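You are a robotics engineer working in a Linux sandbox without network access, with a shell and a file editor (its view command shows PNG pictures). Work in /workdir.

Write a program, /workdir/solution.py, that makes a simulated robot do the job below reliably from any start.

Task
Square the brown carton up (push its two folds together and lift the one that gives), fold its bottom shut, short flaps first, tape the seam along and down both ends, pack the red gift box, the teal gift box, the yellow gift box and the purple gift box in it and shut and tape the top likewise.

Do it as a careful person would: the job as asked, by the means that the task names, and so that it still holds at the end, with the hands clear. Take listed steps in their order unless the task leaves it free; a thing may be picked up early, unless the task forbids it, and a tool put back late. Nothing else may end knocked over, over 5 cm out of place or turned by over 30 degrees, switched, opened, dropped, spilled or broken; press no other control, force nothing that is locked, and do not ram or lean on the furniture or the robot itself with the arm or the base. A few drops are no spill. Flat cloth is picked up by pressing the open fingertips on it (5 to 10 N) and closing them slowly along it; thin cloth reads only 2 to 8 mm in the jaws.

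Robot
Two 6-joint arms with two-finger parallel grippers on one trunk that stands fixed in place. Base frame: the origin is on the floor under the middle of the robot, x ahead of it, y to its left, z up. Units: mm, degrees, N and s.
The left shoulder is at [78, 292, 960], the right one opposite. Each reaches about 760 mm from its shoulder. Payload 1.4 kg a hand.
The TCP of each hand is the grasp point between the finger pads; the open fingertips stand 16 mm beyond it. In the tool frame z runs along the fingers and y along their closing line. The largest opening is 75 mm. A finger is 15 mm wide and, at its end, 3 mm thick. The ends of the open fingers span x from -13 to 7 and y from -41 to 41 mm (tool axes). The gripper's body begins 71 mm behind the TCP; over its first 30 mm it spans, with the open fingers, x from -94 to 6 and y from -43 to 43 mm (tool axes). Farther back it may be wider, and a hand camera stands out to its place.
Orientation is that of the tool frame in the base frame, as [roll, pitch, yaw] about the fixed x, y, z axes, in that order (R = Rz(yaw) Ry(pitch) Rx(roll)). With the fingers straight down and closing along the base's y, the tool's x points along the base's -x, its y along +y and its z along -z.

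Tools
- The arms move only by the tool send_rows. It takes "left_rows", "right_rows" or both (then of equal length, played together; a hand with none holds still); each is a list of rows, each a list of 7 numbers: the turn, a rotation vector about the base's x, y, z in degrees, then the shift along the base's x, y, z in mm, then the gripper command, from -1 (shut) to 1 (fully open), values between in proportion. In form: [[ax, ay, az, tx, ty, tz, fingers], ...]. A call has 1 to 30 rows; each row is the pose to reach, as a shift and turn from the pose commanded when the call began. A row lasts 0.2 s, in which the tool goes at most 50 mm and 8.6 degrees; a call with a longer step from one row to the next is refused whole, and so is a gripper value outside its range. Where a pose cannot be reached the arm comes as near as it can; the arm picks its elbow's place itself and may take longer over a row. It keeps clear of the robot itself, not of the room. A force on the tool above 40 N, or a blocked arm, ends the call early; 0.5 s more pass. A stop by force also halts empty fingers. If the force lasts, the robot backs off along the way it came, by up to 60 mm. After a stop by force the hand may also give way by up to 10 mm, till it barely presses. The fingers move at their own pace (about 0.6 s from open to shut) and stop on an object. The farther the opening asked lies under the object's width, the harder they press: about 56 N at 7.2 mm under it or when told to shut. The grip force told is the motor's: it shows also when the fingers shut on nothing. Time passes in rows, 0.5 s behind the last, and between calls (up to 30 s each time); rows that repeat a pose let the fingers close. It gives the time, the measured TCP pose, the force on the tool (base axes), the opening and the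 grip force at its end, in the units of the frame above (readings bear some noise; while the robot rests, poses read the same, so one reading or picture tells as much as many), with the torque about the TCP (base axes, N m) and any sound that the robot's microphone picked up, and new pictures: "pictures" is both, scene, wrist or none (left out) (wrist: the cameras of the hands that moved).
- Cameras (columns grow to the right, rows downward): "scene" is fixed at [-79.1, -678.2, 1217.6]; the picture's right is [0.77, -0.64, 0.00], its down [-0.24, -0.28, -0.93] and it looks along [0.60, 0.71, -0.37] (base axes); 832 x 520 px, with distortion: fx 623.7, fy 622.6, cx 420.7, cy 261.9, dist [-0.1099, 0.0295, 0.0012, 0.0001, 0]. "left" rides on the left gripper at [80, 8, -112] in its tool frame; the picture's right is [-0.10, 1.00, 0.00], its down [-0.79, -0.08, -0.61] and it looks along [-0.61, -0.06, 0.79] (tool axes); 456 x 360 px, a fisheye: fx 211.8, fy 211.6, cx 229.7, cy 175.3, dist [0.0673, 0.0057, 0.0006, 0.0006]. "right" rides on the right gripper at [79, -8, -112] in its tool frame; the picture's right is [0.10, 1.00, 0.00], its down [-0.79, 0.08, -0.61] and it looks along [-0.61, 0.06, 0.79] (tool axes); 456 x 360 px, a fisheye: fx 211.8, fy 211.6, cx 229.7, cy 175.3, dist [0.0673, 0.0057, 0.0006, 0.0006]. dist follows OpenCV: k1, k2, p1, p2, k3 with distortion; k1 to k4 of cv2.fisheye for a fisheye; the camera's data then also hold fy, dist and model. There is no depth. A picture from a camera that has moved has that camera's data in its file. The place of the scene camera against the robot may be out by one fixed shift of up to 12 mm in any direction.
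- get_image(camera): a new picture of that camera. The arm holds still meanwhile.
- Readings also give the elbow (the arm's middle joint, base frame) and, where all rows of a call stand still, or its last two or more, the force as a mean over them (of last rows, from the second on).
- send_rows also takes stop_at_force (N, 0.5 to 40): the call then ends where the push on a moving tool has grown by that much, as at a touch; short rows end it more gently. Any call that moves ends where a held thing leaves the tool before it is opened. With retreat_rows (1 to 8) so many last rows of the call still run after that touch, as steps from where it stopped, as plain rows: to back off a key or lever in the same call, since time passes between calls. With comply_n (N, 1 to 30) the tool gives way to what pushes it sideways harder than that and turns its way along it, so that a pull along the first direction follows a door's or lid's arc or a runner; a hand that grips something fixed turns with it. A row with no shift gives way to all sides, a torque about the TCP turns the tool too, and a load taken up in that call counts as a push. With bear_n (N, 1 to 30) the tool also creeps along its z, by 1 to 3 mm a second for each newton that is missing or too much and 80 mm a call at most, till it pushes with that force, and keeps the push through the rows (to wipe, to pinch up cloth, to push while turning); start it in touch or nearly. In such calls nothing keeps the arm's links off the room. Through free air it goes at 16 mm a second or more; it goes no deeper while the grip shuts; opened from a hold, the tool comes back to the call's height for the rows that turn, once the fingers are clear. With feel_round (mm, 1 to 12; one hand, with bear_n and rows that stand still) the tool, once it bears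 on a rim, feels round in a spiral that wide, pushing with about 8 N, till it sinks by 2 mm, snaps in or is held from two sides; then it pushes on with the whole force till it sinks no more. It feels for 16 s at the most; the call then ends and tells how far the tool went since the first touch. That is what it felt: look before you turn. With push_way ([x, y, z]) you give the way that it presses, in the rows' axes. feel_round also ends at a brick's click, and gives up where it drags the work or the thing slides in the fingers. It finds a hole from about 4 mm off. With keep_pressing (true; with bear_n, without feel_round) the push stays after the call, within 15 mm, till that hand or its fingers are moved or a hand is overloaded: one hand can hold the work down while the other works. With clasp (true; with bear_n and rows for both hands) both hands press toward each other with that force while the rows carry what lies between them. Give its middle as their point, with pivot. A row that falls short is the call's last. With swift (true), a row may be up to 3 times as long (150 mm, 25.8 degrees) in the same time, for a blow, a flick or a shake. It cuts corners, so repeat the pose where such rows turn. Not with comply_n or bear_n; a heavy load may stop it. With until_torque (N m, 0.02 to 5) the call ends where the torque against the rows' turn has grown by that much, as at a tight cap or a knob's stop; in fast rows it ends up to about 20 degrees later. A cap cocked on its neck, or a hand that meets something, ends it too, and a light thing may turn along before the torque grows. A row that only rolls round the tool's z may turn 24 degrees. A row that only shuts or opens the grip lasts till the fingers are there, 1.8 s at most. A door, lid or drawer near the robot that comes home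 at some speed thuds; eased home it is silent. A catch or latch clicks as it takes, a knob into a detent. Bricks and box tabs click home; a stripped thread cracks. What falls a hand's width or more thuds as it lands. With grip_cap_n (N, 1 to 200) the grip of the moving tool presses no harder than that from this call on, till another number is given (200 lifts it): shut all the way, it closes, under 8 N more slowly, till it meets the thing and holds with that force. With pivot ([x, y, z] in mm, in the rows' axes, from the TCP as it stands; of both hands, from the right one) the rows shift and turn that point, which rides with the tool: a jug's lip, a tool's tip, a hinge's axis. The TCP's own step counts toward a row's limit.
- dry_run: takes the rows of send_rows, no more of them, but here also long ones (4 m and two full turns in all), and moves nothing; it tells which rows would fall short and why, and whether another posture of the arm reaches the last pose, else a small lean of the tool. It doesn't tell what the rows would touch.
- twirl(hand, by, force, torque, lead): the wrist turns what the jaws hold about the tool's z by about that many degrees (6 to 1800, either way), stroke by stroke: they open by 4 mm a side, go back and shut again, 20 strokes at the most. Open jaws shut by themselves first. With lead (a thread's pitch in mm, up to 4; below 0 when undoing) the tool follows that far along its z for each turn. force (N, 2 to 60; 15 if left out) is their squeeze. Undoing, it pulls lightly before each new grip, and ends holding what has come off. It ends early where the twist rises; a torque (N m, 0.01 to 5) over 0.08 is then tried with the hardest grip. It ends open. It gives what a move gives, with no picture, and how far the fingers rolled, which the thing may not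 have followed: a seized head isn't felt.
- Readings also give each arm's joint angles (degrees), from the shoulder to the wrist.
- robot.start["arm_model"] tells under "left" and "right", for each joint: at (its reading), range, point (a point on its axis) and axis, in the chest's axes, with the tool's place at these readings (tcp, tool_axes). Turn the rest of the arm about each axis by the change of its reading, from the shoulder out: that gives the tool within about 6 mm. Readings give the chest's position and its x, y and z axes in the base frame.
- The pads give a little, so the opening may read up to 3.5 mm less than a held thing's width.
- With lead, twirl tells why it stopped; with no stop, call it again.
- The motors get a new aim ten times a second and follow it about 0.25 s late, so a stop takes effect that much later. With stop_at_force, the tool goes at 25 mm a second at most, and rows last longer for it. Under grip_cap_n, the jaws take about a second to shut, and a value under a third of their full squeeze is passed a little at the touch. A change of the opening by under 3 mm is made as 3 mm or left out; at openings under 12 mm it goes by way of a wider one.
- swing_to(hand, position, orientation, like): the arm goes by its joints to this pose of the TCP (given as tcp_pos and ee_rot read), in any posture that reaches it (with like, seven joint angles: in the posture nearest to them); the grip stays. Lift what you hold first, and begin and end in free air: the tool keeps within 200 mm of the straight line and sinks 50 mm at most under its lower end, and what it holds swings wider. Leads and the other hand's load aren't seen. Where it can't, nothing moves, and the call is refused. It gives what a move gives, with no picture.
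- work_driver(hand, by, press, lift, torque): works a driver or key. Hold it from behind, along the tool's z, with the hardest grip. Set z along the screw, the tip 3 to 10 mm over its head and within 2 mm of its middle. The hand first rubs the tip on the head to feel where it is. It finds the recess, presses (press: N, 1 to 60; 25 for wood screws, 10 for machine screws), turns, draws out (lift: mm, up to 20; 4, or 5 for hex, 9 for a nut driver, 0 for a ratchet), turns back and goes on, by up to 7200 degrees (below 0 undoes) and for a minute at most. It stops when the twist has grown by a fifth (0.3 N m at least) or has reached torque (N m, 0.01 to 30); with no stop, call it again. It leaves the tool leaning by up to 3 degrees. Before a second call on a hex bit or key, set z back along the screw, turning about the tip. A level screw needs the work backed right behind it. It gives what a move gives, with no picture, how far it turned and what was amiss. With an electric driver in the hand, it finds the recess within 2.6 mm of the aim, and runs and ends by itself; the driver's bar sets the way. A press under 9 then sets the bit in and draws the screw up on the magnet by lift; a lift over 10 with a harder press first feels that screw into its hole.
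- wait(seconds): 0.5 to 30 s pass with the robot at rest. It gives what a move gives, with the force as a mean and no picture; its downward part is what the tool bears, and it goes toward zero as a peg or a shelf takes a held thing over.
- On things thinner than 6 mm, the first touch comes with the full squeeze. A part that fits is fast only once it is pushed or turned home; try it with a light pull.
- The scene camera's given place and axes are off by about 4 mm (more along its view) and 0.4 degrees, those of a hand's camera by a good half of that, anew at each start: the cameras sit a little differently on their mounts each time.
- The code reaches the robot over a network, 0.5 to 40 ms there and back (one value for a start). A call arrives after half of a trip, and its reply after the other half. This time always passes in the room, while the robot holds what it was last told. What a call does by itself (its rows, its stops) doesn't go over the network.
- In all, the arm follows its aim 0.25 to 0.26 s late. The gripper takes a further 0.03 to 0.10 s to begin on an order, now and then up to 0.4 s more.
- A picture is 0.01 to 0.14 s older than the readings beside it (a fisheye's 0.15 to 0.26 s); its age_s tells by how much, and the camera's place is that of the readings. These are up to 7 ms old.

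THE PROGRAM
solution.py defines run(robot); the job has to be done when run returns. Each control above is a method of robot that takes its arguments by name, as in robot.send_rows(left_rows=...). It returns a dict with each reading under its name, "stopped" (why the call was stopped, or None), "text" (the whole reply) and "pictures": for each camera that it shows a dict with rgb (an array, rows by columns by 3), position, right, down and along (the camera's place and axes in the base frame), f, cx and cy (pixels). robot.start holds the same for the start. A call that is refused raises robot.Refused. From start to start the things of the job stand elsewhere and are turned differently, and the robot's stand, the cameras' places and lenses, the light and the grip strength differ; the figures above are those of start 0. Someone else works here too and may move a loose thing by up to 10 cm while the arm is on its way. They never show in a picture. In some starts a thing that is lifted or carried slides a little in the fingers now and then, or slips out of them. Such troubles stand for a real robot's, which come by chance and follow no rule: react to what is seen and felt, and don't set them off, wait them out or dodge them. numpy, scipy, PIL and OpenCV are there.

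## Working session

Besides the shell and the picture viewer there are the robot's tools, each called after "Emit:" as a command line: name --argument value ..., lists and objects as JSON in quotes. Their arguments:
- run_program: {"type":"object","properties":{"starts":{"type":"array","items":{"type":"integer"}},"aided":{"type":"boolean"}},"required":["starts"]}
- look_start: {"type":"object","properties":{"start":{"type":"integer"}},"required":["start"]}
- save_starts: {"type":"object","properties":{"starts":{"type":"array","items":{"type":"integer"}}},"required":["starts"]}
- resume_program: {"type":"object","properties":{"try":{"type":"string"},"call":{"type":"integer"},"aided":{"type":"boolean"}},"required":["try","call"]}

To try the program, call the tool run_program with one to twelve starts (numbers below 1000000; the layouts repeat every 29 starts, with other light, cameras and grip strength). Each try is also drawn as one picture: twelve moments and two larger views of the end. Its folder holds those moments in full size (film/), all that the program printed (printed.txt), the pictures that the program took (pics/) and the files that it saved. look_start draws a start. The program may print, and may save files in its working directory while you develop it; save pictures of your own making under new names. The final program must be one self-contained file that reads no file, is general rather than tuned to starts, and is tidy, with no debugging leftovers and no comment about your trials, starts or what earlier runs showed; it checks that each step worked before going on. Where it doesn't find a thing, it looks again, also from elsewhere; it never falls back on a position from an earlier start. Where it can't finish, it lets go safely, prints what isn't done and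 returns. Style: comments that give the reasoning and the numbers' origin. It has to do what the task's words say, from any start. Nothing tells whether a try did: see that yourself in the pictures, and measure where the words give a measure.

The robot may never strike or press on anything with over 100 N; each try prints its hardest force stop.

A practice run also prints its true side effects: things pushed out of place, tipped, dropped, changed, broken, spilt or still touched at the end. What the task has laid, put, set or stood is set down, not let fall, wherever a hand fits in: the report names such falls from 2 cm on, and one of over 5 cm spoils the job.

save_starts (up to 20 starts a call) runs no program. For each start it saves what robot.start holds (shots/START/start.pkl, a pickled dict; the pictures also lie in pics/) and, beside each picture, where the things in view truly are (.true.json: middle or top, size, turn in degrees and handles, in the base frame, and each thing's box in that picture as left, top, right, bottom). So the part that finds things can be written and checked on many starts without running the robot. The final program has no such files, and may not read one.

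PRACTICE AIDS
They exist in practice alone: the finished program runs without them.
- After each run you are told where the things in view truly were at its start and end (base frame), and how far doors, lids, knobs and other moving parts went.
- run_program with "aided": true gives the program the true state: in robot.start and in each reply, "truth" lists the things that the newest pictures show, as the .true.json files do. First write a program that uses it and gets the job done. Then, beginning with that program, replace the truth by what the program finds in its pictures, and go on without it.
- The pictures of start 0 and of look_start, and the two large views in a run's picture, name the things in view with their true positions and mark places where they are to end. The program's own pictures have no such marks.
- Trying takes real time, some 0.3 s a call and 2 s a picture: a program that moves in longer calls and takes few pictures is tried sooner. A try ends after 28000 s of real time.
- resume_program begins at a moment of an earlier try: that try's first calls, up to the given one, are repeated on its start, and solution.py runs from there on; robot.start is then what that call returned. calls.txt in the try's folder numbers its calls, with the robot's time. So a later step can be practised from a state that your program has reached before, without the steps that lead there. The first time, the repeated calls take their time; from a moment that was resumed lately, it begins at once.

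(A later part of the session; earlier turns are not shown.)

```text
truly, at the end (base frame, mm): brown carton middle [553.0, -110.0, 792.0], turned -55.0 degrees; brown carton left top flap middle [448.0, -95.0, 839.0], turned to 90.0 degrees (shut 90.0, open 0.0); brown carton back top flap middle [459.0, -178.0, 843.0], turned to 90.2 degrees (shut 90.0, open 0.0); brown carton left wall middle [426.0, -64.0, 792.0], turned to 89.2 degrees (shut 90.0, open 0.0); brown carton back wall middle [428.0, -200.0, 792.0], turned to 90.8 degrees (shut 90.0, open 0.0); brown carton front top flap middle [521.0, -132.0, 843.0], turned to 90.3 degrees (shut 90.0, open 0.0); brown carton right top flap middle [532.0, -216.0, 838.0], turned to 92.2 degrees (shut 90.0, open 0.0); gift board middle [521.0, 140.0, 744.0], turned 102.0 degrees; brown carton right wall middle [555.0, -247.0, 792.0], turned to 89.2 degrees (shut 90.0, open 0.0)
truly, parts that move: brown carton front bottom flap turns from 90 (shut) to 0 (open) degrees: 0 at the start, -1.2 to 90.4 on the way, 90 at the end; brown carton left bottom flap turns from 90 (shut) to 0 (open) degrees: 0 at the start, 0 to 154 on the way, 89.7 at the end; brown carton back bottom flap turns from 90 (shut) to 0 (open) degrees: 0 at the start, -11.4 to 90.4 on the way, 90 at the end; brown carton left wall turns from 90 (shut) to 0 (open) degrees: 2 at the start, 2 to 135 on the way, 89.2 at the end; brown carton back wall turns from 90 (shut) to 0 (open) degrees: 178 at the start, 45 to 178 on the way, 90.8 at the end; brown carton left top flap turns from 90 (shut) to 0 (open) degrees: 0 at the start, 0 to 102.6 on the way, 90 at the end; brown carton front top flap turns from 90 (shut) to 0 (open) degrees: 0 at the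 start, -9 to 90.3 on the way, 90.3 at the end; brown carton back top flap turns from 90 (shut) to 0 (open) degrees: 0 at the start, -0.2 to 90.3 on the way, 90.2 at the end
open the flat carton
open the flat carton
stand it on its end
square it up
fold the bottom's short flaps
fold the bottom's far flap
fold the bottom's near flap
tape the bottom
tip the carton over
stand it on its bottom
pack the red gift box
pack the red gift box
pack the teal gift box
pack the teal gift box
Trouble: not where it was: teal
pack the teal gift box
pack the yellow gift box
pack the yellow gift box
pack the purple gift box
pack the purple gift box
fold the top's short flaps
fold the top's near flap
tape the top
put the tape gun back
Done.

start 299: the program ran to its end; ended at 1223 s after 576 calls; force stops 0; side effects: none; picture: runs/102_start299/film.png
truly, at the start (base frame, mm): brown carton middle [505.0, -203.0, 742.0], turned -90.0 degrees; red gift box middle [551.0, 212.0, 786.0], turned 168.0 degrees; brown carton inside top [461.0, -203.0, 818.0], turned -90.0 degrees; teal gift box middle [454.0, 237.0, 786.0], turned 161.0 degrees; yellow gift box middle [526.0, 115.0, 786.0], turned 163.0 degrees; purple gift box middle [429.0, 140.0, 786.0], turned 170.0 degrees; brown carton left bottom flap middle [420.0, -169.0, 748.0], turned to 0.0 degrees (shut 90.0, open 0.0); brown carton front bottom flap middle [416.0, -204.0, 742.0], turned to 0.0 degrees (shut 90.0, open 0.0); gift board middle [490.0, 176.0, 744.0], turned 165.0 degrees; brown carton left wall middle [505.0, -168.0, 748.0], turned to 2.0 degrees (shut 90.0, open 0.0); brown carton back bottom flap middle [417.0, -354.0, 751.0], turned to 0.0 degrees (shut 90.0, open 0.0); brown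 carton left top flap middle [590.0, -168.0, 748.0], turned to 0.0 degrees (shut 90.0, open 0.0); brown carton right bottom flap middle [421.0, -389.0, 744.0], turned to -0.0 degrees (shut 90.0, open 0.0); brown carton back wall middle [506.0, -353.0, 751.0], turned to 178.0 degrees (shut 90.0, open 0.0); brown carton right wall middle [506.0, -388.0, 744.0], turned to 2.0 degrees (shut 90.0, open 0.0); brown carton back top flap middle [595.0, -353.0, 751.0], turned to 0.0 degrees (shut 90.0, open 0.0)
truly, at the end (base frame, mm): brown carton left top flap middle [448.0, -95.0, 839.0], turned to 90.0 degrees (shut 90.0, open 0.0); brown carton back top flap middle [456.0, -179.0, 843.0], turned to 90.2 degrees (shut 90.0, open 0.0); brown carton left wall middle [427.0, -63.0, 792.0], turned to 89.3 degrees (shut 90.0, open 0.0); brown carton back wall middle [423.0, -200.0, 792.0], turned to 90.7 degrees (shut 90.0, open 0.0); brown carton front top flap middle [520.0, -136.0, 843.0], turned to 90.3 degrees (shut 90.0, open 0.0); brown carton right top flap middle [527.0, -220.0, 839.0], turned to 90.0 degrees (shut 90.0, open 0.0); brown carton back bottom flap middle [456.0, -179.0, 742.0], turned to 90.0 degrees (shut 90.0, open 0.0); gift board middle [490.0, 176.0, 744.0], turned 165.0 degrees; brown carton right wall middle [548.0, -252.0, 792.0], turned to 89.3 degrees (shut 90.0, open 0.0)
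truly, parts that move: brown carton left bottom flap turns from 90 (shut) to 0 (open) degrees: 0 at the start, 0 to 153.5 on the way, 89.7 at the end; brown carton front bottom flap turns from 90 (shut) to 0 (open) degrees: 0 at the start, -0.7 to 90.4 on the way, 90.2 at the end; brown carton left wall turns from 90 (shut) to 0 (open) degrees: 2 at the start, 2 to 135 on the way, 89.3 at the end; brown carton back bottom flap turns from 90 (shut) to 0 (open) degrees: 0 at the start, -10.8 to 90.4 on the way, 90 at the end; brown carton left top flap turns from 90 (shut) to 0 (open) degrees: 0 at the start, 0 to 102.5 on the way, 90 at the end; brown carton right bottom flap turns from 90 (shut) to 0 (open) degrees: -0 at the start, -0.7 to 148.3 on the way, 89.7 at the end; brown carton back wall turns from 90 (shut) to 0 (open) degrees: 178 at the start, 45 to 178 on the way, 90.7 at the end; brown carton right wall turns from 90 (shut) to 0 (open) degrees: 2 at the start, 2 to 135 on the way, 89.3 at the end
open the flat carton
open the flat carton
stand it on its end
square it up
fold the bottom's short flaps
fold the bottom's far flap
fold the bottom's near flap
tape the bottom
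tip the carton over
stand it on its bottom
pack the red gift box
pack the red gift box
pack the teal gift box
pack the teal gift box
pack the yellow gift box
pack the yellow gift box
pack the purple gift box
pack the purple gift box
fold the top's short flaps
fold the top's near flap
tape the top
put the tape gun back
Done.
```

View /workdir/runs/102_start292/film.png

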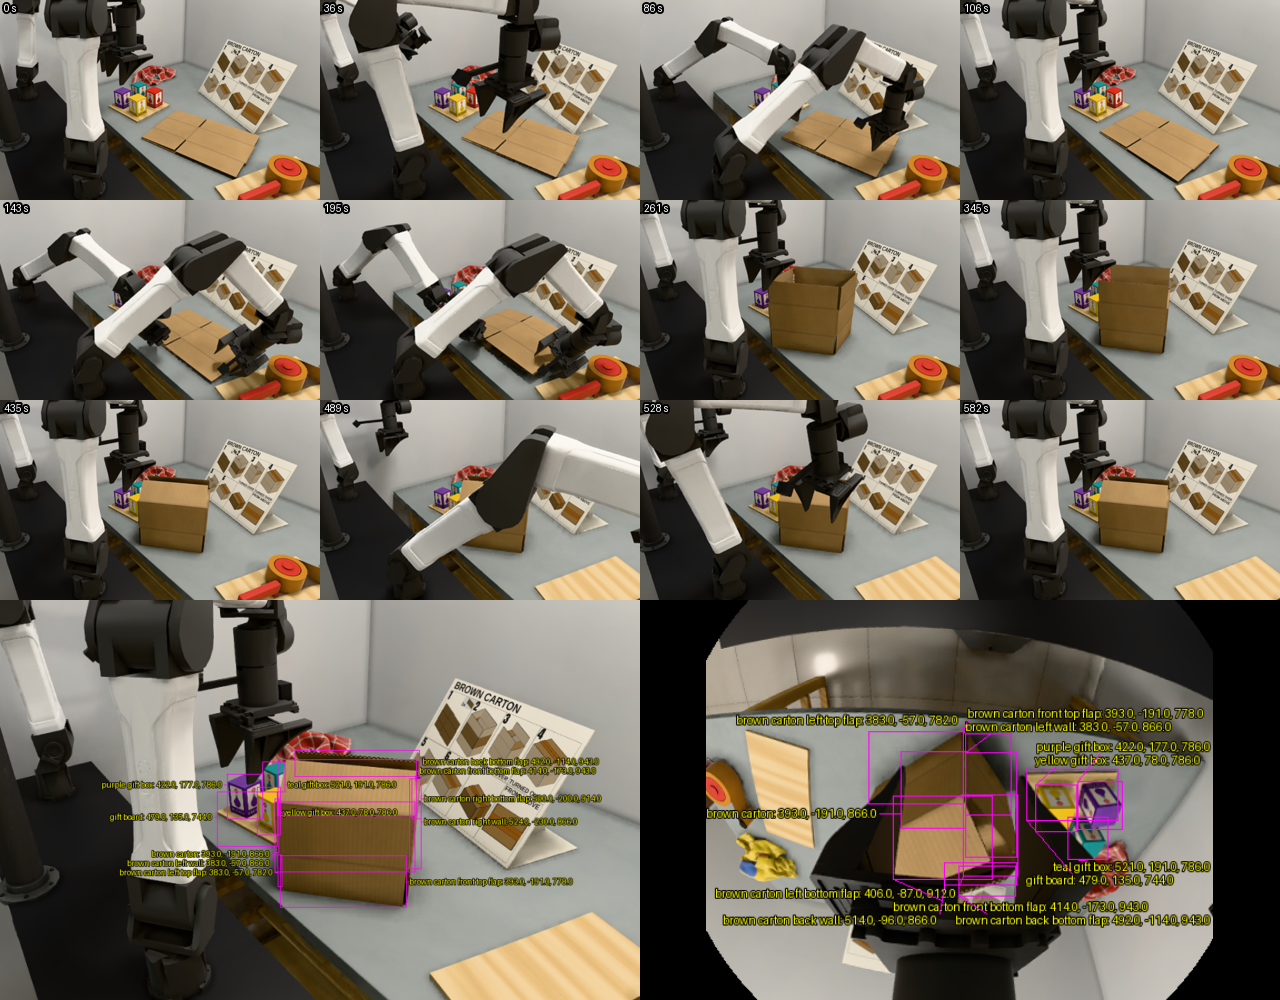

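```bash
cd /workdir; ls runs/102_start292; tail -40 runs/102_start292/calls.txt | cut -c1-260; ls runs/102_start292/pics | tail -20
```

```text
calls.txt
film
film.png
pics
printed.txt
solution.py
223 497.8 s get_image
224 497.9 s get_image
225 498.0 s get_image
226 499.6 s send_rows
227 499.6 s get_image
228 499.7 s get_image
229 499.8 s get_image
230 504.2 s send_rows
231 504.2 s get_image
232 507.6 s send_rows
233 507.6 s get_image
234 509.6 s send_rows
235 509.6 s get_image
236 516.0 s send_rows
237 516.0 s get_image
238 519.4 s send_rows
239 519.4 s get_image
240 523.7 s send_rows
241 523.8 s get_image
242 527.5 s send_rows
243 527.6 s get_image
244 530.2 s send_rows
245 530.2 s get_image
246 532.2 s send_rows
247 532.2 s get_image
248 539.1 s send_rows
249 539.1 s get_image
250 546.5 s send_rows
251 547.6 s send_rows
252 547.7 s get_image
253 553.9 s send_rows
254 554.0 s get_image
255 559.8 s send_rows
256 559.8 s get_image
257 569.5 s send_rows
258 570.9 s send_rows
259 570.9 s get_image
260 574.9 s send_rows
261 575.0 s get_image
262 582.2 s send_rows
278_left.json
278_left.png
281_right.json
281_right.png
283_right.json
283_right.png
285_right.json
285_right.png
287_right.json
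287_right.png
290_right.json
290_right.png
292_right.json
292_right.png
295_scene.json
295_scene.png
298_right.json
298_right.png
300_right.json
300_right.png
```

```bash
cd /workdir && sed -n 190,226p runs/102_start292/calls.txt | cut -c1-200; ls runs/102_start292/pics | grep png | tail -42 | tr '\n' ' '; cat dev/pic.py
```

```text
190 434.8 s get_image
191 442.7 s send_rows
192 442.7 s get_image
193 444.1 s send_rows
194 445.1 s send_rows
195 445.1 s get_image
196 446.7 s send_rows
197 449.2 s send_rows
198 452.9 s send_rows
199 454.4 s send_rows
200 455.7 s send_rows
201 457.6 s send_rows
202 464.5 s send_rows
203 464.5 s get_image
204 464.6 s get_image
205 464.7 s get_image
206 472.4 s send_rows
207 472.4 s get_image
208 473.8 s send_rows
209 474.7 s send_rows
210 474.7 s get_image
211 476.3 s send_rows
212 477.3 s send_rows
213 479.8 s send_rows
214 483.0 s send_rows
215 486.0 s send_rows
216 486.7 s swing_to
217 487.4 s swing_to
218 488.4 s send_rows
219 489.4 s send_rows
220 490.3 s send_rows
221 491.3 s send_rows
222 497.8 s send_rows
223 497.8 s get_image
224 497.9 s get_image
225 498.0 s get_image
226 499.6 s send_rows
169_left.png 171_left.png 172_right.png 185_scene.png 186_right.png 187_left.png 190_left.png 204_scene.png 205_right.png 206_left.png 209_left.png 223_scene.png 224_right.png 225_left.png 227_right.png 230_right.png 239_scene.png 240_right.png 241_left.png 243_right.png 246_right.png 260_scene.png 261_right.png 262_left.png 264_scene.png 265_right.png 266_left.png 268_left.png 270_left.png 272_left.png 274_left.png 276_left.png 278_left.png 281_right.png 283_right.png 285_right.png 287_right.png 290_right.png 292_right.png 295_scene.png 298_right.png 300_right.png "pic.py run start [height] call... : the pictures of these calls side by side ->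 dev/z.png"
import sys,glob,cv2,numpy as np
d=f'/workdir/runs/{sys.argv[1]}_start{sys.argv[2]}/'
calls=[int(l.split()[0]) for l in open(d+'calls.txt') if 'get_image' in l]
fs=sorted(glob.glob(d+'pics/*.png'),key=lambda p:int(p.split('/')[-1].split('_')[0]))[3:]
M=dict(zip(calls[::-1],fs[::-1])); A=[int(a) for a in sys.argv[3:] if a[0]!='h']; H=int(next((a[1:] for a in sys.argv[3:] if a[0]=='h'),400))
ims=[]
for c in A:
    c=min(M,key=lambda k:abs(k-c)); im=cv2.imread(M[c]); im=cv2.resize(im,(im.shape[1]*H//im.shape[0],H)); cv2.putText(im,str(c),(5,20),0,.7,(0,255,255),2); ims.append(im)
rows=[[]]
for im in ims:
    if sum(i.shape[1] for i in rows[-1])+im.shape[1]>1700: rows.append([])
    rows[-1].append(im)
rows=[np.hstack(r) for r in rows]; W=max(r.shape[1] for r in rows)
cv2.imwrite('/workdir/dev/z.png',np.vstack([np.pad(r,((0,0),(0,W-r.shape[1]),(0,0))) for r in rows]))
```

```bash
cd /workdir && wc -l src/*.py && cat src/f_steps.py | sed -n 1,420p
```

```text
   362 src/a_geometry.py
   299 src/b_motion.py
   140 src/c_things.py
   305 src/d_vision.py
   329 src/e_eyes.py
  1054 src/f_steps.py
  2489 total
# ---------------------------------------------------------------- the job

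TRIES = 8  # of one step: opening the carton, or packing a far gift, takes two or three even if all goes well

# The right hand while it lifts the fold, in the flat carton's frame: the pad of its outer finger is the ramp.
RAMP_AT = -60  # along the fold: at the wall's near end, away from the gun's roll
RAMP_POINT, RAMP_CLEAR = np.array([0, -37.5, 16]), (250, RAMP_AT - 10, 145)
RAMP_START, RAMP_END = frame((-0.65, 0.2, -1), -Y), frame((-0.68, 0.21, -0.7), np.array([-0.14, -0.98, -0.15]))


def lifting(corner):
    """The ramp's place under the right wall, and the hand's orientation."""
    R = turn(rotvec(RAMP_END @ RAMP_START.T) * np.clip((corner - 15) / 45, 0, 1)) @ RAMP_START
    return np.array([110 + 142 * cosd(corner), RAMP_AT, 142 * sind(corner) - 4 * cosd(corner)]), R


STUCK_SHUT = 4.5  # at a smaller corner angle, no finger fits between the layers
SLIDING = 0.35  # friction of the carton on the table
PIN_AT, AJAR = 18, 34  # the left hand's place along the ledge, and the corner angle of the first lift
FLAT_MIDDLE = np.array([75, 0, 0])
FLAT_RIM = [(u, v, 0) for u in np.linspace(-113, 263, 15) for v in np.linspace(-127, 127, 11) if abs(u - 75) > 180 or abs(v) > 120]

# Ways to pinch a flap, in its frame (along the hinge, normal, toward the edge).
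PINCHES = np.array([frame((sind(a), 0, -cosd(a)), s * X) for a in range(-60, 61, 5) for s in (1, -1)])
PINCH_AT = 57  # from the hinge: the pads lie wholly on the flap

# What the jaws read on a thing (they are 3.5, 22 and 54 mm thick), and the force of the grip: 200 is all there is.
ON_FLAP, ON_HANDLE, ON_GIFT = ((1.5, 15), 25), ((17, 28), 200), ((47, 58), 30)

CREASE = 260  # N mm that bend a short flap's crease
PUSH_AT = 57  # from a short flap's hinge
# Ways to pinch a long flap's left end, and where (along the hinge, and from it).
END_PINCHES, END_AT = np.array([frame((cosd(a), 0, -sind(a)), -Z) for a in range(-15, 41, 5)]), (-102, 63)
FOLDED = 82, 78, 74, 70  # at the first, the lower finger meets the end wall's rim
LOCKING = 36  # from here on, a long flap keeps the short ones down
SPRUNG = 0.6  # the share of its bend that a crease keeps


def gun_grip(side, lean, roll=0):
    """The hand on the gun's handle, in the gun's frame, as near to the roll of tape as it fits. Side 1 has its camera toward the nose."""
    return np.array([-188 if side > 0 else -226, 33, -6.0]), about(0, roll) @ frame((sind(lean), 0, -cosd(lean)), side * X)


WORKING_GRIP = gun_grip(1, 12)
# The roller's middle when it touches the carton, which is 227 mm long; the shut long flaps' top is 5.8 mm over the short flaps' hinges.
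ON_WALL, ON_TOP = 113.5 + ROLLER, 5.8 + ROLLER
# Where the left hand presses while the roller runs down the left wall. The roller's 6 to 8 N try to
# turn the carton about that point, and the table's friction bears 10 N so near to the seam; the roll passes by 2 cm.
PRESS_AT = -78, 47


def on_gun(gun, grip):
    origin, axes = gun_frame(gun)
    return Way(origin + axes @ grip[0], axes @ grip[1], point=ZERO)


# The gifts go into the left end, so that the right flap can be bent in past square beside them.
# (u, n, and the way in which the gift is tilted: the fingers thicken upward and must miss the flaps)
SLOTS = [(-76, 40, (0, -14)), (-4, 40, (0, -14)), (-75, -38, (14, 0)), (-1, -38, (0, 0))]
GIFT_GRIP = GIFT[2] - 10  # the TCP over the gift's foot
GIFT_BALLS = np.array([(0, 0, z, 38) for z in (30, 46)], float)
OVER_GIFTS = 95  # a gift lifted so far clears the others, even if the arm sags
LEANS, ASLANT = range(-24, 49, 6), (-54, -48, -42, 42, 48, 54)  # about the closing line, toward the camera


def slot_path(box, slot):
    """Poses of a gift from over the rim down to the floor.

    It enters nearer to the middle, and tilted toward the robot: so high, the hand can't point down."""
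    u, n, tilt = slot
    tilt, entry = box.axes @ [*tilt, 0], -18 * box.N
    edge, up = tilt / max(norm(tilt), 1) * GIFT[0] / 2, Z * GIFT[2] / 2
    centre = box.point(u, n, -2 * HALF_HEIGHT[SHORT] + BOARD / 2) + edge + turn(np.cross(Z, tilt)) @ (up - edge)
    inward = box.axes @ [12 * (u < -50), -12 * np.sign(n), 0]
    turns = [turn(np.cross(Z, between(tilt, entry, f))) for f in (1, 0.55, 0.2, 0, 0)]
    return [(centre + height * Z + share * inward - T @ up, T @ box.axes)
            for T, height, share in zip(turns, (205, 140, 95, 55, 0), (1, 1, 0.3, 0, 0))]  # the flaps' edges are 170 mm over the floor


def on_gift(pose, grip, opening=None):
    foot, axes = pose
    return Way(foot + axes[:, 2] * GIFT_GRIP, axes @ grip, opening, point=ZERO)


def gift_grips(arm, poses, blocks, opening=75, leans=LEANS):
    """Ranking of the grips, in the gift's frame, that can follow its poses."""
    stops = [Stop(foot + axes[:, 2] * GIFT_GRIP, axes, blocks) for foot, axes in poses]
    return merged({lean: arm.rank(stops, lambda G: np.full(len(G), abs(lean) / 12), among=yawed(np.arange(4) * 90) @ DOWN @ about(1, -lean),
                              point=ZERO, opening=opening) for lean in leans})


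def flap_frame(box, sign, u, fold, out=PINCH_AT):
    hinge, outward, _ = box.flap(LONG, sign, fold)
    return hinge + box.U * u + outward * out, np.array([box.U, np.cross(outward, box.U), outward]).T


class Job:
    def __init__(self, robot):
        self.arms = Arms(robot)
        self.eyes = Eyes(robot, self.arms)
        self.box = None  # the carton as last seen, or as a step should have left it
        self.maybe = []  # what else may have become of it in that step
        self.berth = None  # where it is to stand
        self.moves = 0  # how often it has been moved back there
        self.strips = 0  # seams taped
        self.tied = False  # whether the tape joins the gun to the carton
        self.filled = {}  # {gift: slot}
        self.carried = {}  # {hand: (name, the place it came from, grip)}
        self.home = None  # where the gun lay before it was touched

    # -------- what comes next

    def to_do(self):
        """The steps that the pictures and the touch don't yet show as done, in their order: [(what, how)]."""
        box, taped = self.box, self.strips > 0
        braced = taped or min(box.flaps[:2]) > 75  # it can't be sheared any more
        near, far = (fold > 35 for fold in box.flaps[2:])  # then the two fingertips that hold them for the tape reach round both edges
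        astray = box.upright and self.strips < 2 and self.moves < 3 and apart(box.centre, box.yaw, self.berth.centre, self.berth.yaw) > 30
        gun = self.eyes.places.get("gun")
        steps = [("open the flat carton", self.open_up, taped or box.upright or box.corner > 45),
                 ("stand it on its end", self.stand_up, taped or box.upright),
                 ("square it up", self.pull_square, braced or box.corner > 84 and not astray),
                 ("move it back to its place", self.move_back, not astray),
                 ("fold the bottom's short flaps", self.fold_bottom_short, braced),
                 ("fold the bottom's far flap", partial(self.fold_long, 1), taped or far),
                 ("fold the bottom's near flap", partial(self.fold_long, -1), taped or near),
                 ("tape the bottom", self.tape, taped),
                 ("tip the carton over", self.tip_over, box.sealed),
                 ("stand it on its bottom", self.stand_up, box.sealed and box.upright),
                 *[(f"pack the {name} gift box", partial(self.pack, name), name in self.filled) for name in GIFTS],
                 ("fold the top's short flaps", self.fold_top, box.sealed and (far or min(box.flaps[:2]) > 75)),
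                 ("fold the top's far flap", partial(self.fold_long, 1), box.sealed and far),
                 ("fold the top's near flap", partial(self.fold_long, -1), box.sealed and near),
                 ("tape the top", self.tape, self.strips > 1),
                 ("put the tape gun back", self.return_gun, not self.home or gun and apart(*gun[:2], *self.home[:2]) < 25)]
        return [(what, how) for what, how, done in steps if not done]

    def attempt(self, step):
        """Does a step and looks at the result. After trouble with either, the hands let go and it looks again."""
        self.maybe = []
        for action in step, *[self.let_go] * 4:
            try:
                action()
                return self.look()
            except Trouble as trouble:
                print("Trouble:", trouble)
                note('TROUBLE', trouble); self.eyes.peek('scene', 'right', 'left')  # DEV
        raise Trouble("the trouble lasts")

    def let_go(self):
        """Stop pushing, back off, and put back what the hands still carry."""
        arms = self.arms
        for h in [h for h in self.carried if arms.lost(h)]:
            name, place, _ = self.carried.pop(h)
            below = arms.pose(h)[0] + arms.pose(h)[1] @ arms.held[h].centre
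            arms.held[h] = NOTHING
            if name in GIFTS and all(np.abs(self.box.local(below)[:2]) < np.flip(INSIDE) / 2 - 15):  # it has fallen in
                self.filled[name] = SLOTS[len(self.filled)]
            else:
                self.eyes.places[name] = self.eyes.ground(place._replace(foot=below))
                self.eyes.missing.add(name)
        arms.relax()
        arms.go({h: Way(*arms.pose(h), point=ZERO) for h in SIDE})
        gripping = [h for h in SIDE if h not in self.carried and arms.opening[h] == 0 and arms.width(h) > 1.5]
        if gripping:
            arms.go({h: arms.way[h]._replace(opening=min(arms.width(h) + 28, 75)) for h in gripping}, dwell=3)
        for h in SIDE:
            arms.back_off(h, self.around() + self.box.blocks(), 20 if self.box.upright else 55)
        if self.tied and self.carried:
            self.tied = False  # it is tried only once
            self.travel(left=ASIDE["left"])
            over = [self.gun(u, ON_TOP + 30, tilt) for u, tilt in ((self.box.local(arms.pose("right")[0])[0], 10), (-60, 40))]
            arms.go({"right": over + [self.gun(-ON_WALL - 10, a, self.far_lean()) for a in (ON_TOP + 10, -50)]})
            self.cut()
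        self.tied = False
        arms.rise([box.hull(FLAP + 8) for box in (self.box, *self.maybe)])  # the flaps may stand anyhow
        for h, (name, place, grip) in list(self.carried.items()):
            self.put_gun() if name == "gun" else self.set_down(h, place, grip)

    def give_up(self):
        """Leaves the gun where it lay and the hands clear, as far as that can be done."""
        for step in self.let_go, self.let_go, self.return_gun, partial(self.travel, **PARK):
            try:
                step()
            except Trouble as trouble:
                print("Trouble:", trouble)

    # -------- getting about

    def around(self):
        return ROOM + self.eyes.blocks()

    def travel(self, pace=42, **goals):
        self.arms.travel(goals, self.around() + (self.box.blocks() if self.box.upright else [self.box.hull()]), pace)

    def approach(self, pace=42, **goals):
        """Travel to the carton, and make sure from there that it is where the hands expect it."""
        self.travel(pace, **goals)
        self.eyes.sight(list(goals), self.box)

    def look(self):
        """With both hands out of the way, see where the carton has got to."""
        self.travel(**PARK)
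        self.box = self.eyes.look([self.box, *self.maybe])

    def spot(self, length, width, yaw, wish, room=12, overhang=15):
        """The free place nearest to `wish` for a footprint of this size."""
        x, y = np.meshgrid(np.arange(330, 640, 5.0), np.arange(-330, 20, 5.0))
        centres = np.c_[x.ravel(), y.ravel(), np.full(x.size, TABLE + 4)]
        k = np.linspace(-0.5, 0.5, 9)
        rim = np.array([(a * length, b * width, 0) for a in k for b in k if max(abs(a), abs(b)) == 0.5]) @ yawed(yaw).T
        points = centres[:, None] + rim
        free = floor_room(points, self.eyes.blocks())
        cost = norm(centres[:, :2] - wish) + 5 * shortfall(free, room) + 2 * shortfall(points[..., 0].min(1), self.eyes.edge - overhang)
        note('spot', centres[cost.argmin()], free[cost.argmin()])  # DEV
        return centres[cost.argmin(), :2]

    def work_spot(self, sealed):
        """(x, y, yaw) at which both arms reach round the standing carton, with room for the gun at its left end.

        Sealed, it stands lower: farther out, the gun and the left wrist then clear the robot's plate."""
        x, yaw = (490, -54) if sealed else (450, -50)
        U = yawed(yaw)[:2, 0]
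        return *(self.spot(227 + 24, 157, yaw, np.array([x, -145]) - 12 * U, overhang=55) + 12 * U), yaw

    # -------- squaring

    def lie_cost(self, x, y, yaw):
        """How badly a place suits for squaring, for arrays of places of the flat carton: 0 is good."""
        axes, origin = yawed(yaw), np.stack([x, y, np.full_like(x, TABLE + BOARD)], -1)
        spots = lambda points: origin[:, None] + np.array(points, float) @ np.swapaxes(axes, 1, 2)
        arm = self.arms["right"]
        reach = lambda p, R: arm.inverse(spots([p])[:, 0] - axes @ R @ RAMP_POINT, axes @ R)
        cost = shortfall(reach(*lifting(50))[1], 14) + shortfall(reach(RAMP_CLEAR, RAMP_START)[1], 6)
        cost += shortfall(clearance(arm.body(reach((268, RAMP_AT, 0), RAMP_START)[0], 75)[:, TIPS:], self.around()[1:]), 14)
        cost += shortfall(spots([(0, -125, 0)])[:, 0, 0], 348)  # nearer, the left hand is cramped by the robot's plate
        cost += 3 * shortfall(floor_room(spots(FLAT_RIM + [(280, RAMP_AT + v, 0) for v in (-15, 15)]), self.eyes.blocks()), 8)
        cost += shortfall(clearance(dots(spots([(-110, v, 70) for v in range(-120, 121, 20)])), self.eyes.blocks()), 45) / 8
        return cost + shortfall(spots([(u, -127, 0) for u in (0, 260)])[..., 0].min(1), self.eyes.edge + 5) / 4

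    def shift_flat(self):
        """Slide the flat carton to where both hands can work on it; returns False if it lies well enough."""
        arms, flat = self.arms, self.box
        grid = np.meshgrid(np.arange(440, 561, 10.0), np.arange(-210, -29, 5.0), np.arange(-108, -73, 4.0))
        places = np.vstack([flat.pose()[:3], np.stack(grid, -1).reshape(-1, 3)])
        bad = self.lie_cost(*places.T)
        k = np.argmin(bad + norm((places - places[0]) * [1, 1, 2]) / 8)
        note('lie', bad[0], bad[k], places[k])  # DEV
        if bad[0] < bad[k] + (40 if flat.corner < STUCK_SHUT else 400) or flat.corner > 20:  # pressing on it shuts it again
            return False

        def on_it(points, f, bow):
            """Where these points of the carton are on its way, which bows out to miss the boards."""
            first, last = (np.array([x, y, TABLE + BOARD]) + yawed(yaw) @ FLAT_MIDDLE for x, y, yaw in places[[0, k]])
            return between(first, last, f) + 4 * f * (1 - f) * bow + (points - FLAT_MIDDLE) @ yawed(between(*places[[0, k], 2], f)).T

        bow = min((np.array([x, y, 0]) for x in (-30, 0, 30) for y in range(-60, 61, 15)), key=lambda bow: norm(bow) / 5
                  + shortfall(floor_room(np.array([on_it(FLAT_RIM, f, bow) for f in (0.2, 0.4, 0.6, 0.8)]), self.eyes.blocks()), 6).sum())

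        # Two fingertips press on it, far enough apart to turn it: their pads hold better than the table does.
        tip = lambda h, f: on_it(FLAT_MIDDLE + [SIDE[h] * 145, -70, 2 * BOARD], f, bow)
        stops = {h: [Stop(tip(h, f) + z * Z, blocks=self.around()) for f in (0, 0.5, 1) for z in (0, 40)] for h in SIDE}
        chosen, _ = choose_both(arms, **{h: arms[h].rank(stops[h], lambda G: angle(G[..., 2], -Z) ** 2 / 10) for h in SIDE})

        def ways(f, up=0, press=0, drag=0.0):
            return {h: Way(tip(h, f) + up * Z, chosen[h], 0, press * (drag * unit(tip(h, f + 0.01) - tip(h, f)) - Z)) for h in SIDE}

        self.approach(**ways(0, 45))
        self.maybe = [Carton.lying(*places[k], FLAT)]
        arms.settle(ways(0, 14))
        arms.go(together([ways(0, press=2), ways(0, press=6)]), pace=6)
        arms.go(together([ways(f, press=6, drag=SLIDING) for f in np.linspace(0, 1, 7)]),
                pace=8, learn=0.8, free=dict.fromkeys(SIDE, Z), slack=35)
        arms.go(ways(1, press=6, drag=SLIDING), pace=8)
        arms.relax()
        arms.go(together([{h: w._replace(at=arms.at(h)) for h, w in ways(1).items()}, ways(1, 50)]), pace=12)
        self.box = self.maybe[0]
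        return True

    def open_up(self):
        """Push the right fold toward the left one and lift it, while the left hand keeps the lower layer down.

        The lower layer shows only as a ledge of 4 mm. Only a steep finger holds on that, and a steep
        hand is in the rising flaps' way: so the first time the carton is opened only a little, and
        the second time the gap that it has kept lets a slanting finger in."""
        for _ in range(3):
            if not self.shift_flat():
                break
            self.look()
        arms, flat, ajar = self.arms, self.box, self.box.corner > STUCK_SHUT
        U, V = flat.U, -flat.A
        axes, origin = np.array([U, V, Z]).T, flat.wall(LONG, -1)[0] + Z * BOARD / 2
        at = lambda u, v, z: origin + axes @ [u, v, z]
        opened = lambda corner: Carton.lying(*(origin + 4 * V)[:2], flat.yaw, corner)
        swept = lambda c: np.array([(*at(-110 + r * cosd(c), v, r * sind(c)), 4) for r in range(30, 151, 20) for v in range(-120, 121, 30)])
        most = max([c for c in range(90, 121, 2) if clearance(swept(c), self.eyes.blocks()) > 12] + [90]) + 3
        lean, inmost, above, strict, out = (45, -116, 6, 0.06, (-150, 150)) if ajar else (24, -124, 4, 1, (-142, 50))

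        def ramp(u, z, force=ZERO):
            return Way(at(u, RAMP_AT, z), axes @ RAMP_START, 75, force, RAMP_POINT)

        def lift(corner, force=1.5):
            p, R = lifting(corner)
            deeper = ajar * (6 + corner / 15) * (U * cosd(corner) + Z * sind(corner))  # at the fold, the tip would slip between the flaps
            return Way(at(*p) - deeper, axes @ R, 75, force * (Z * cosd(corner) - U * sind(corner)), RAMP_POINT)

        def unlike(G):
            slant = np.degrees(np.arctan2(G[..., 2] @ V, -G[..., 2, 2]))
            return strict * ((slant - lean) ** 2 / 4 + 150 * (G[..., 1] @ U) ** 2) + 8 * (G[..., 2] @ U) ** 2

        for widest in range(most, 92, -8) if ajar else [AJAR]:  # as wide as the two hands leave each other room for
            sweep = Block(at(40, 0, 0), axes, (540, 254, 300 * sind(min(widest, 90)) + 7))
            passing = arms.along("right", [lift(c, 0) for c in np.linspace(widest / 2, widest, 4)])
            stops = [Stop(at(PIN_AT, v, z), blocks=self.around(), near=[sweep]) for v, z in ((inmost, 0), (-148, 0), (-142, 50), out)]
            R, room = arms["left"].choose(stops, unlike, want=6, other=passing)
            if room > -2:
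                break
        note('widest', widest)  # DEV
        if room < -7:
            raise Trouble("the left hand finds no room to hold the lower layer")

        def pin(v, z, force=0):
            return Way(at(PIN_AT, v, z), R, 0, force * (0.2 * V - Z))

        self.approach(left=pin(-142, 50), right=ramp(272, 60))
        self.maybe = [opened(corner) for corner in (FLAT, 7, 20, 45, 65)]
        arms.settle({"left": pin(-142, 30), "right": ramp(272, 40)})
        if not ajar:  # the upper layer's top tells the fingertip's true height
            top = (110 + PIN_AT) * sind(FLAT) + BOARD
            arms.go({"left": pin(-110, top + 12), "right": ramp(272, 8)}, pace=10, learn=0.8)
            arms.go({"left": pin(-110, top, 3)}, pace=5, dwell=2)
            arms.nudge["left"] = arms.nudge["left"] + Z * (at(0, 0, top) - arms.at("left"))[2]
            note('touch', arms.nudge["left"])  # DEV
            arms.go({"left": [pin(-112, top + 10), pin(-148, top + 8)]}, pace=10)
        arms.go({"left": pin(-148, 5), "right": ramp(272, 8)}, pace=10, learn=0.8)

        # Friction holds the hand off by millimetres, by the way it comes: so it takes a run-up until that ends at the right height.
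        for _ in range(4):
            arms.go({"left": [pin(-148, above), pin(-135, above)], "right": [ramp(272, 0, -2 * Z)] * 2},
                    pace=5, learn=0.8, free={"right": Z})
            if abs(arms.at("left")[2] - origin[2] - above) < 1.5:
                break
        arms.go({"left": pin(inmost, above)}, pace=4)  # against the upper flap's edge, which pushes the carton a little
        arms.go({"left": [pin(inmost + 3, 0, force) for force in (1, 4, 9)]}, pace=4)
        height = arms.at("left")[2] - origin[2]
        note('ledge', height)  # DEV
        if not ajar and not -2 < height < 5:  # the table is 3.5 mm lower, the upper layer 8 mm higher
            raise Trouble("the left fingertip has missed the lower layer")

        arms.go({"right": ramp(246, 0, -1.5 * Z - 2 * U) if ajar else ramp(252, 0, -1.5 * Z - 4 * U)}, pace=4)
        arms.go({"right": [lift(c) for c in np.linspace(0, AJAR, 4)]}, pace=8, learn=0.8, slack=30)
        if ajar:
            arms.go({"right": [lift(c) for c in np.linspace(AJAR, widest, 10)]}, pace=12)
            arms.wait(9)  # a crease keeps more of its bend when it is held
            self.eyes.peek()  # DEV
            arms.go({"right": [lift(c, 0) for c in np.linspace(widest, widest / 2, 7)]})
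            self.eyes.peek('scene', 'right')  # DEV
            away = [lift(widest / 2, 0), ramp(0, 0)._replace(at=at(*RAMP_CLEAR))]
        else:
            arms.go({"right": lift(AJAR)}, dwell=25)
            self.eyes.peek()  # DEV
            arms.go({"right": [lift(c, 0) for c in np.linspace(AJAR, 3, 4)]}, pace=12)
            away = [ramp(274, 10), ramp(274, 60)]
        arms.relax()
        arms.go({"left": [pin(inmost, 2), pin(-146, 8), pin(*out)], "right": away[:1] + away})
        self.eyes.peek('scene', 'left')  # DEV
        self.box = opened(0.58 * widest if ajar else 12)

    def stand_up(self):
        """Pinch the upper flap of the lying carton and turn it onto its far end, at the work place.

        The hand cannot lie level so near the robot: it comes down at the pitch `first`, and turns
        less than the carton does. The flap's crease takes up the difference."""
        arms, box = self.arms, self.box
        goal = self.berth = Carton.standing(*self.work_spot(box.sealed), box.corner, box.sealed)
        depth, half = goal.centre[2] - TABLE, box.centre[2] - TABLE
        steepest, free = 76, 66  # from `free` on, the carton stands on its far edge and drops onto its end

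        def held(t, u, first):
            f = min(t / free, 1)
            U, ahead, _ = yawed(between(box.yaw, goal.yaw, ease(f))).T
            edge = between(box.centre - box.A * depth - Z * half, goal.centre - goal.N * half - Z * depth, ease(f))
            lift = 10 * np.sqrt(abs(np.sin(np.pi * f))) - 3 * (t > free)
            centre = edge + turn(-U * t) @ (Z * half - ahead * depth) + Z * lift
            return flap_frame(box.but(centre=centre, U=U, A=turn(-U * t) @ -ahead), 1, u, t - between(first, steepest, f))

        def around_edge(u, first):
            """Where the open jaws have the flap, which is still level, between them."""
            outward = held(0, u, first)[1][:, 2]
            across = 17 * np.tan(np.radians(first)) * unit(Z - outward * outward[2])
            return flap_frame(box, 1, u, 0)[0] + (FLAP - PINCH_AT) * (box.A - outward) + across

        options = []
        for u, first in ((u, first) for u in (-50, -25, 0, 25) for first in (18, 26, 35)):
            frames = [held(t, u, first) for t in (0, 20, 40, 60, 75, 90)]
            stops = [Stop(p, F @ frames[0][1].T, self.around()) for p, F in frames]
            stops += [Stop(around_edge(u, first) + d * frames[0][1][:, 2], blocks=self.around() + box.blocks((1, LONG, 1)))
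                      for d in (0, 50)]
            stops += [stops[5]._replace(at=stops[5].at + z * Z, blocks=goal.blocks((1, LONG, 1))) for z in (0, 50)]
            best = arms["right"].rank(stops, lambda G: (G[..., 2] @ box.U) ** 2 * 6, among=frames[0][1] @ PINCHES, point=ZERO, opening=46)
            balance = u + 75 * cosd(box.corner)  # how far the pinch is from above the carton's middle
            options.append((best.cost[0] + abs(balance) / 15 + first / 8, best.room[0], u, first, frames[0][1].T @ best.R[0]))
        _, room, u, first, grip = min(options, key=lambda o: o[0])
        note('stand', room, u, first, grip.round(2).tolist())  # DEV
        if room < -3:
            raise Trouble("no way to turn the carton up")

        def way(t):
            p, F = held(t, u, first)
            return Way(p, F @ grip, point=ZERO)

        inside = way(0)._replace(at=around_edge(u, first), opening=46)
        before = inside._replace(at=inside.at - 50 * inside.R[:, 2])
        self.approach(right=before._replace(at=before.at + 15 * Z))
        arms.settle({"right": before})
        arms.go({"right": inside}, pace=10, learn=0.5)
        self.eyes.peek()  # DEV
        self.maybe = [box, goal]
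        arms.grip({"right": way(0)}, *ON_FLAP)
        self.eyes.peek()  # DEV
```

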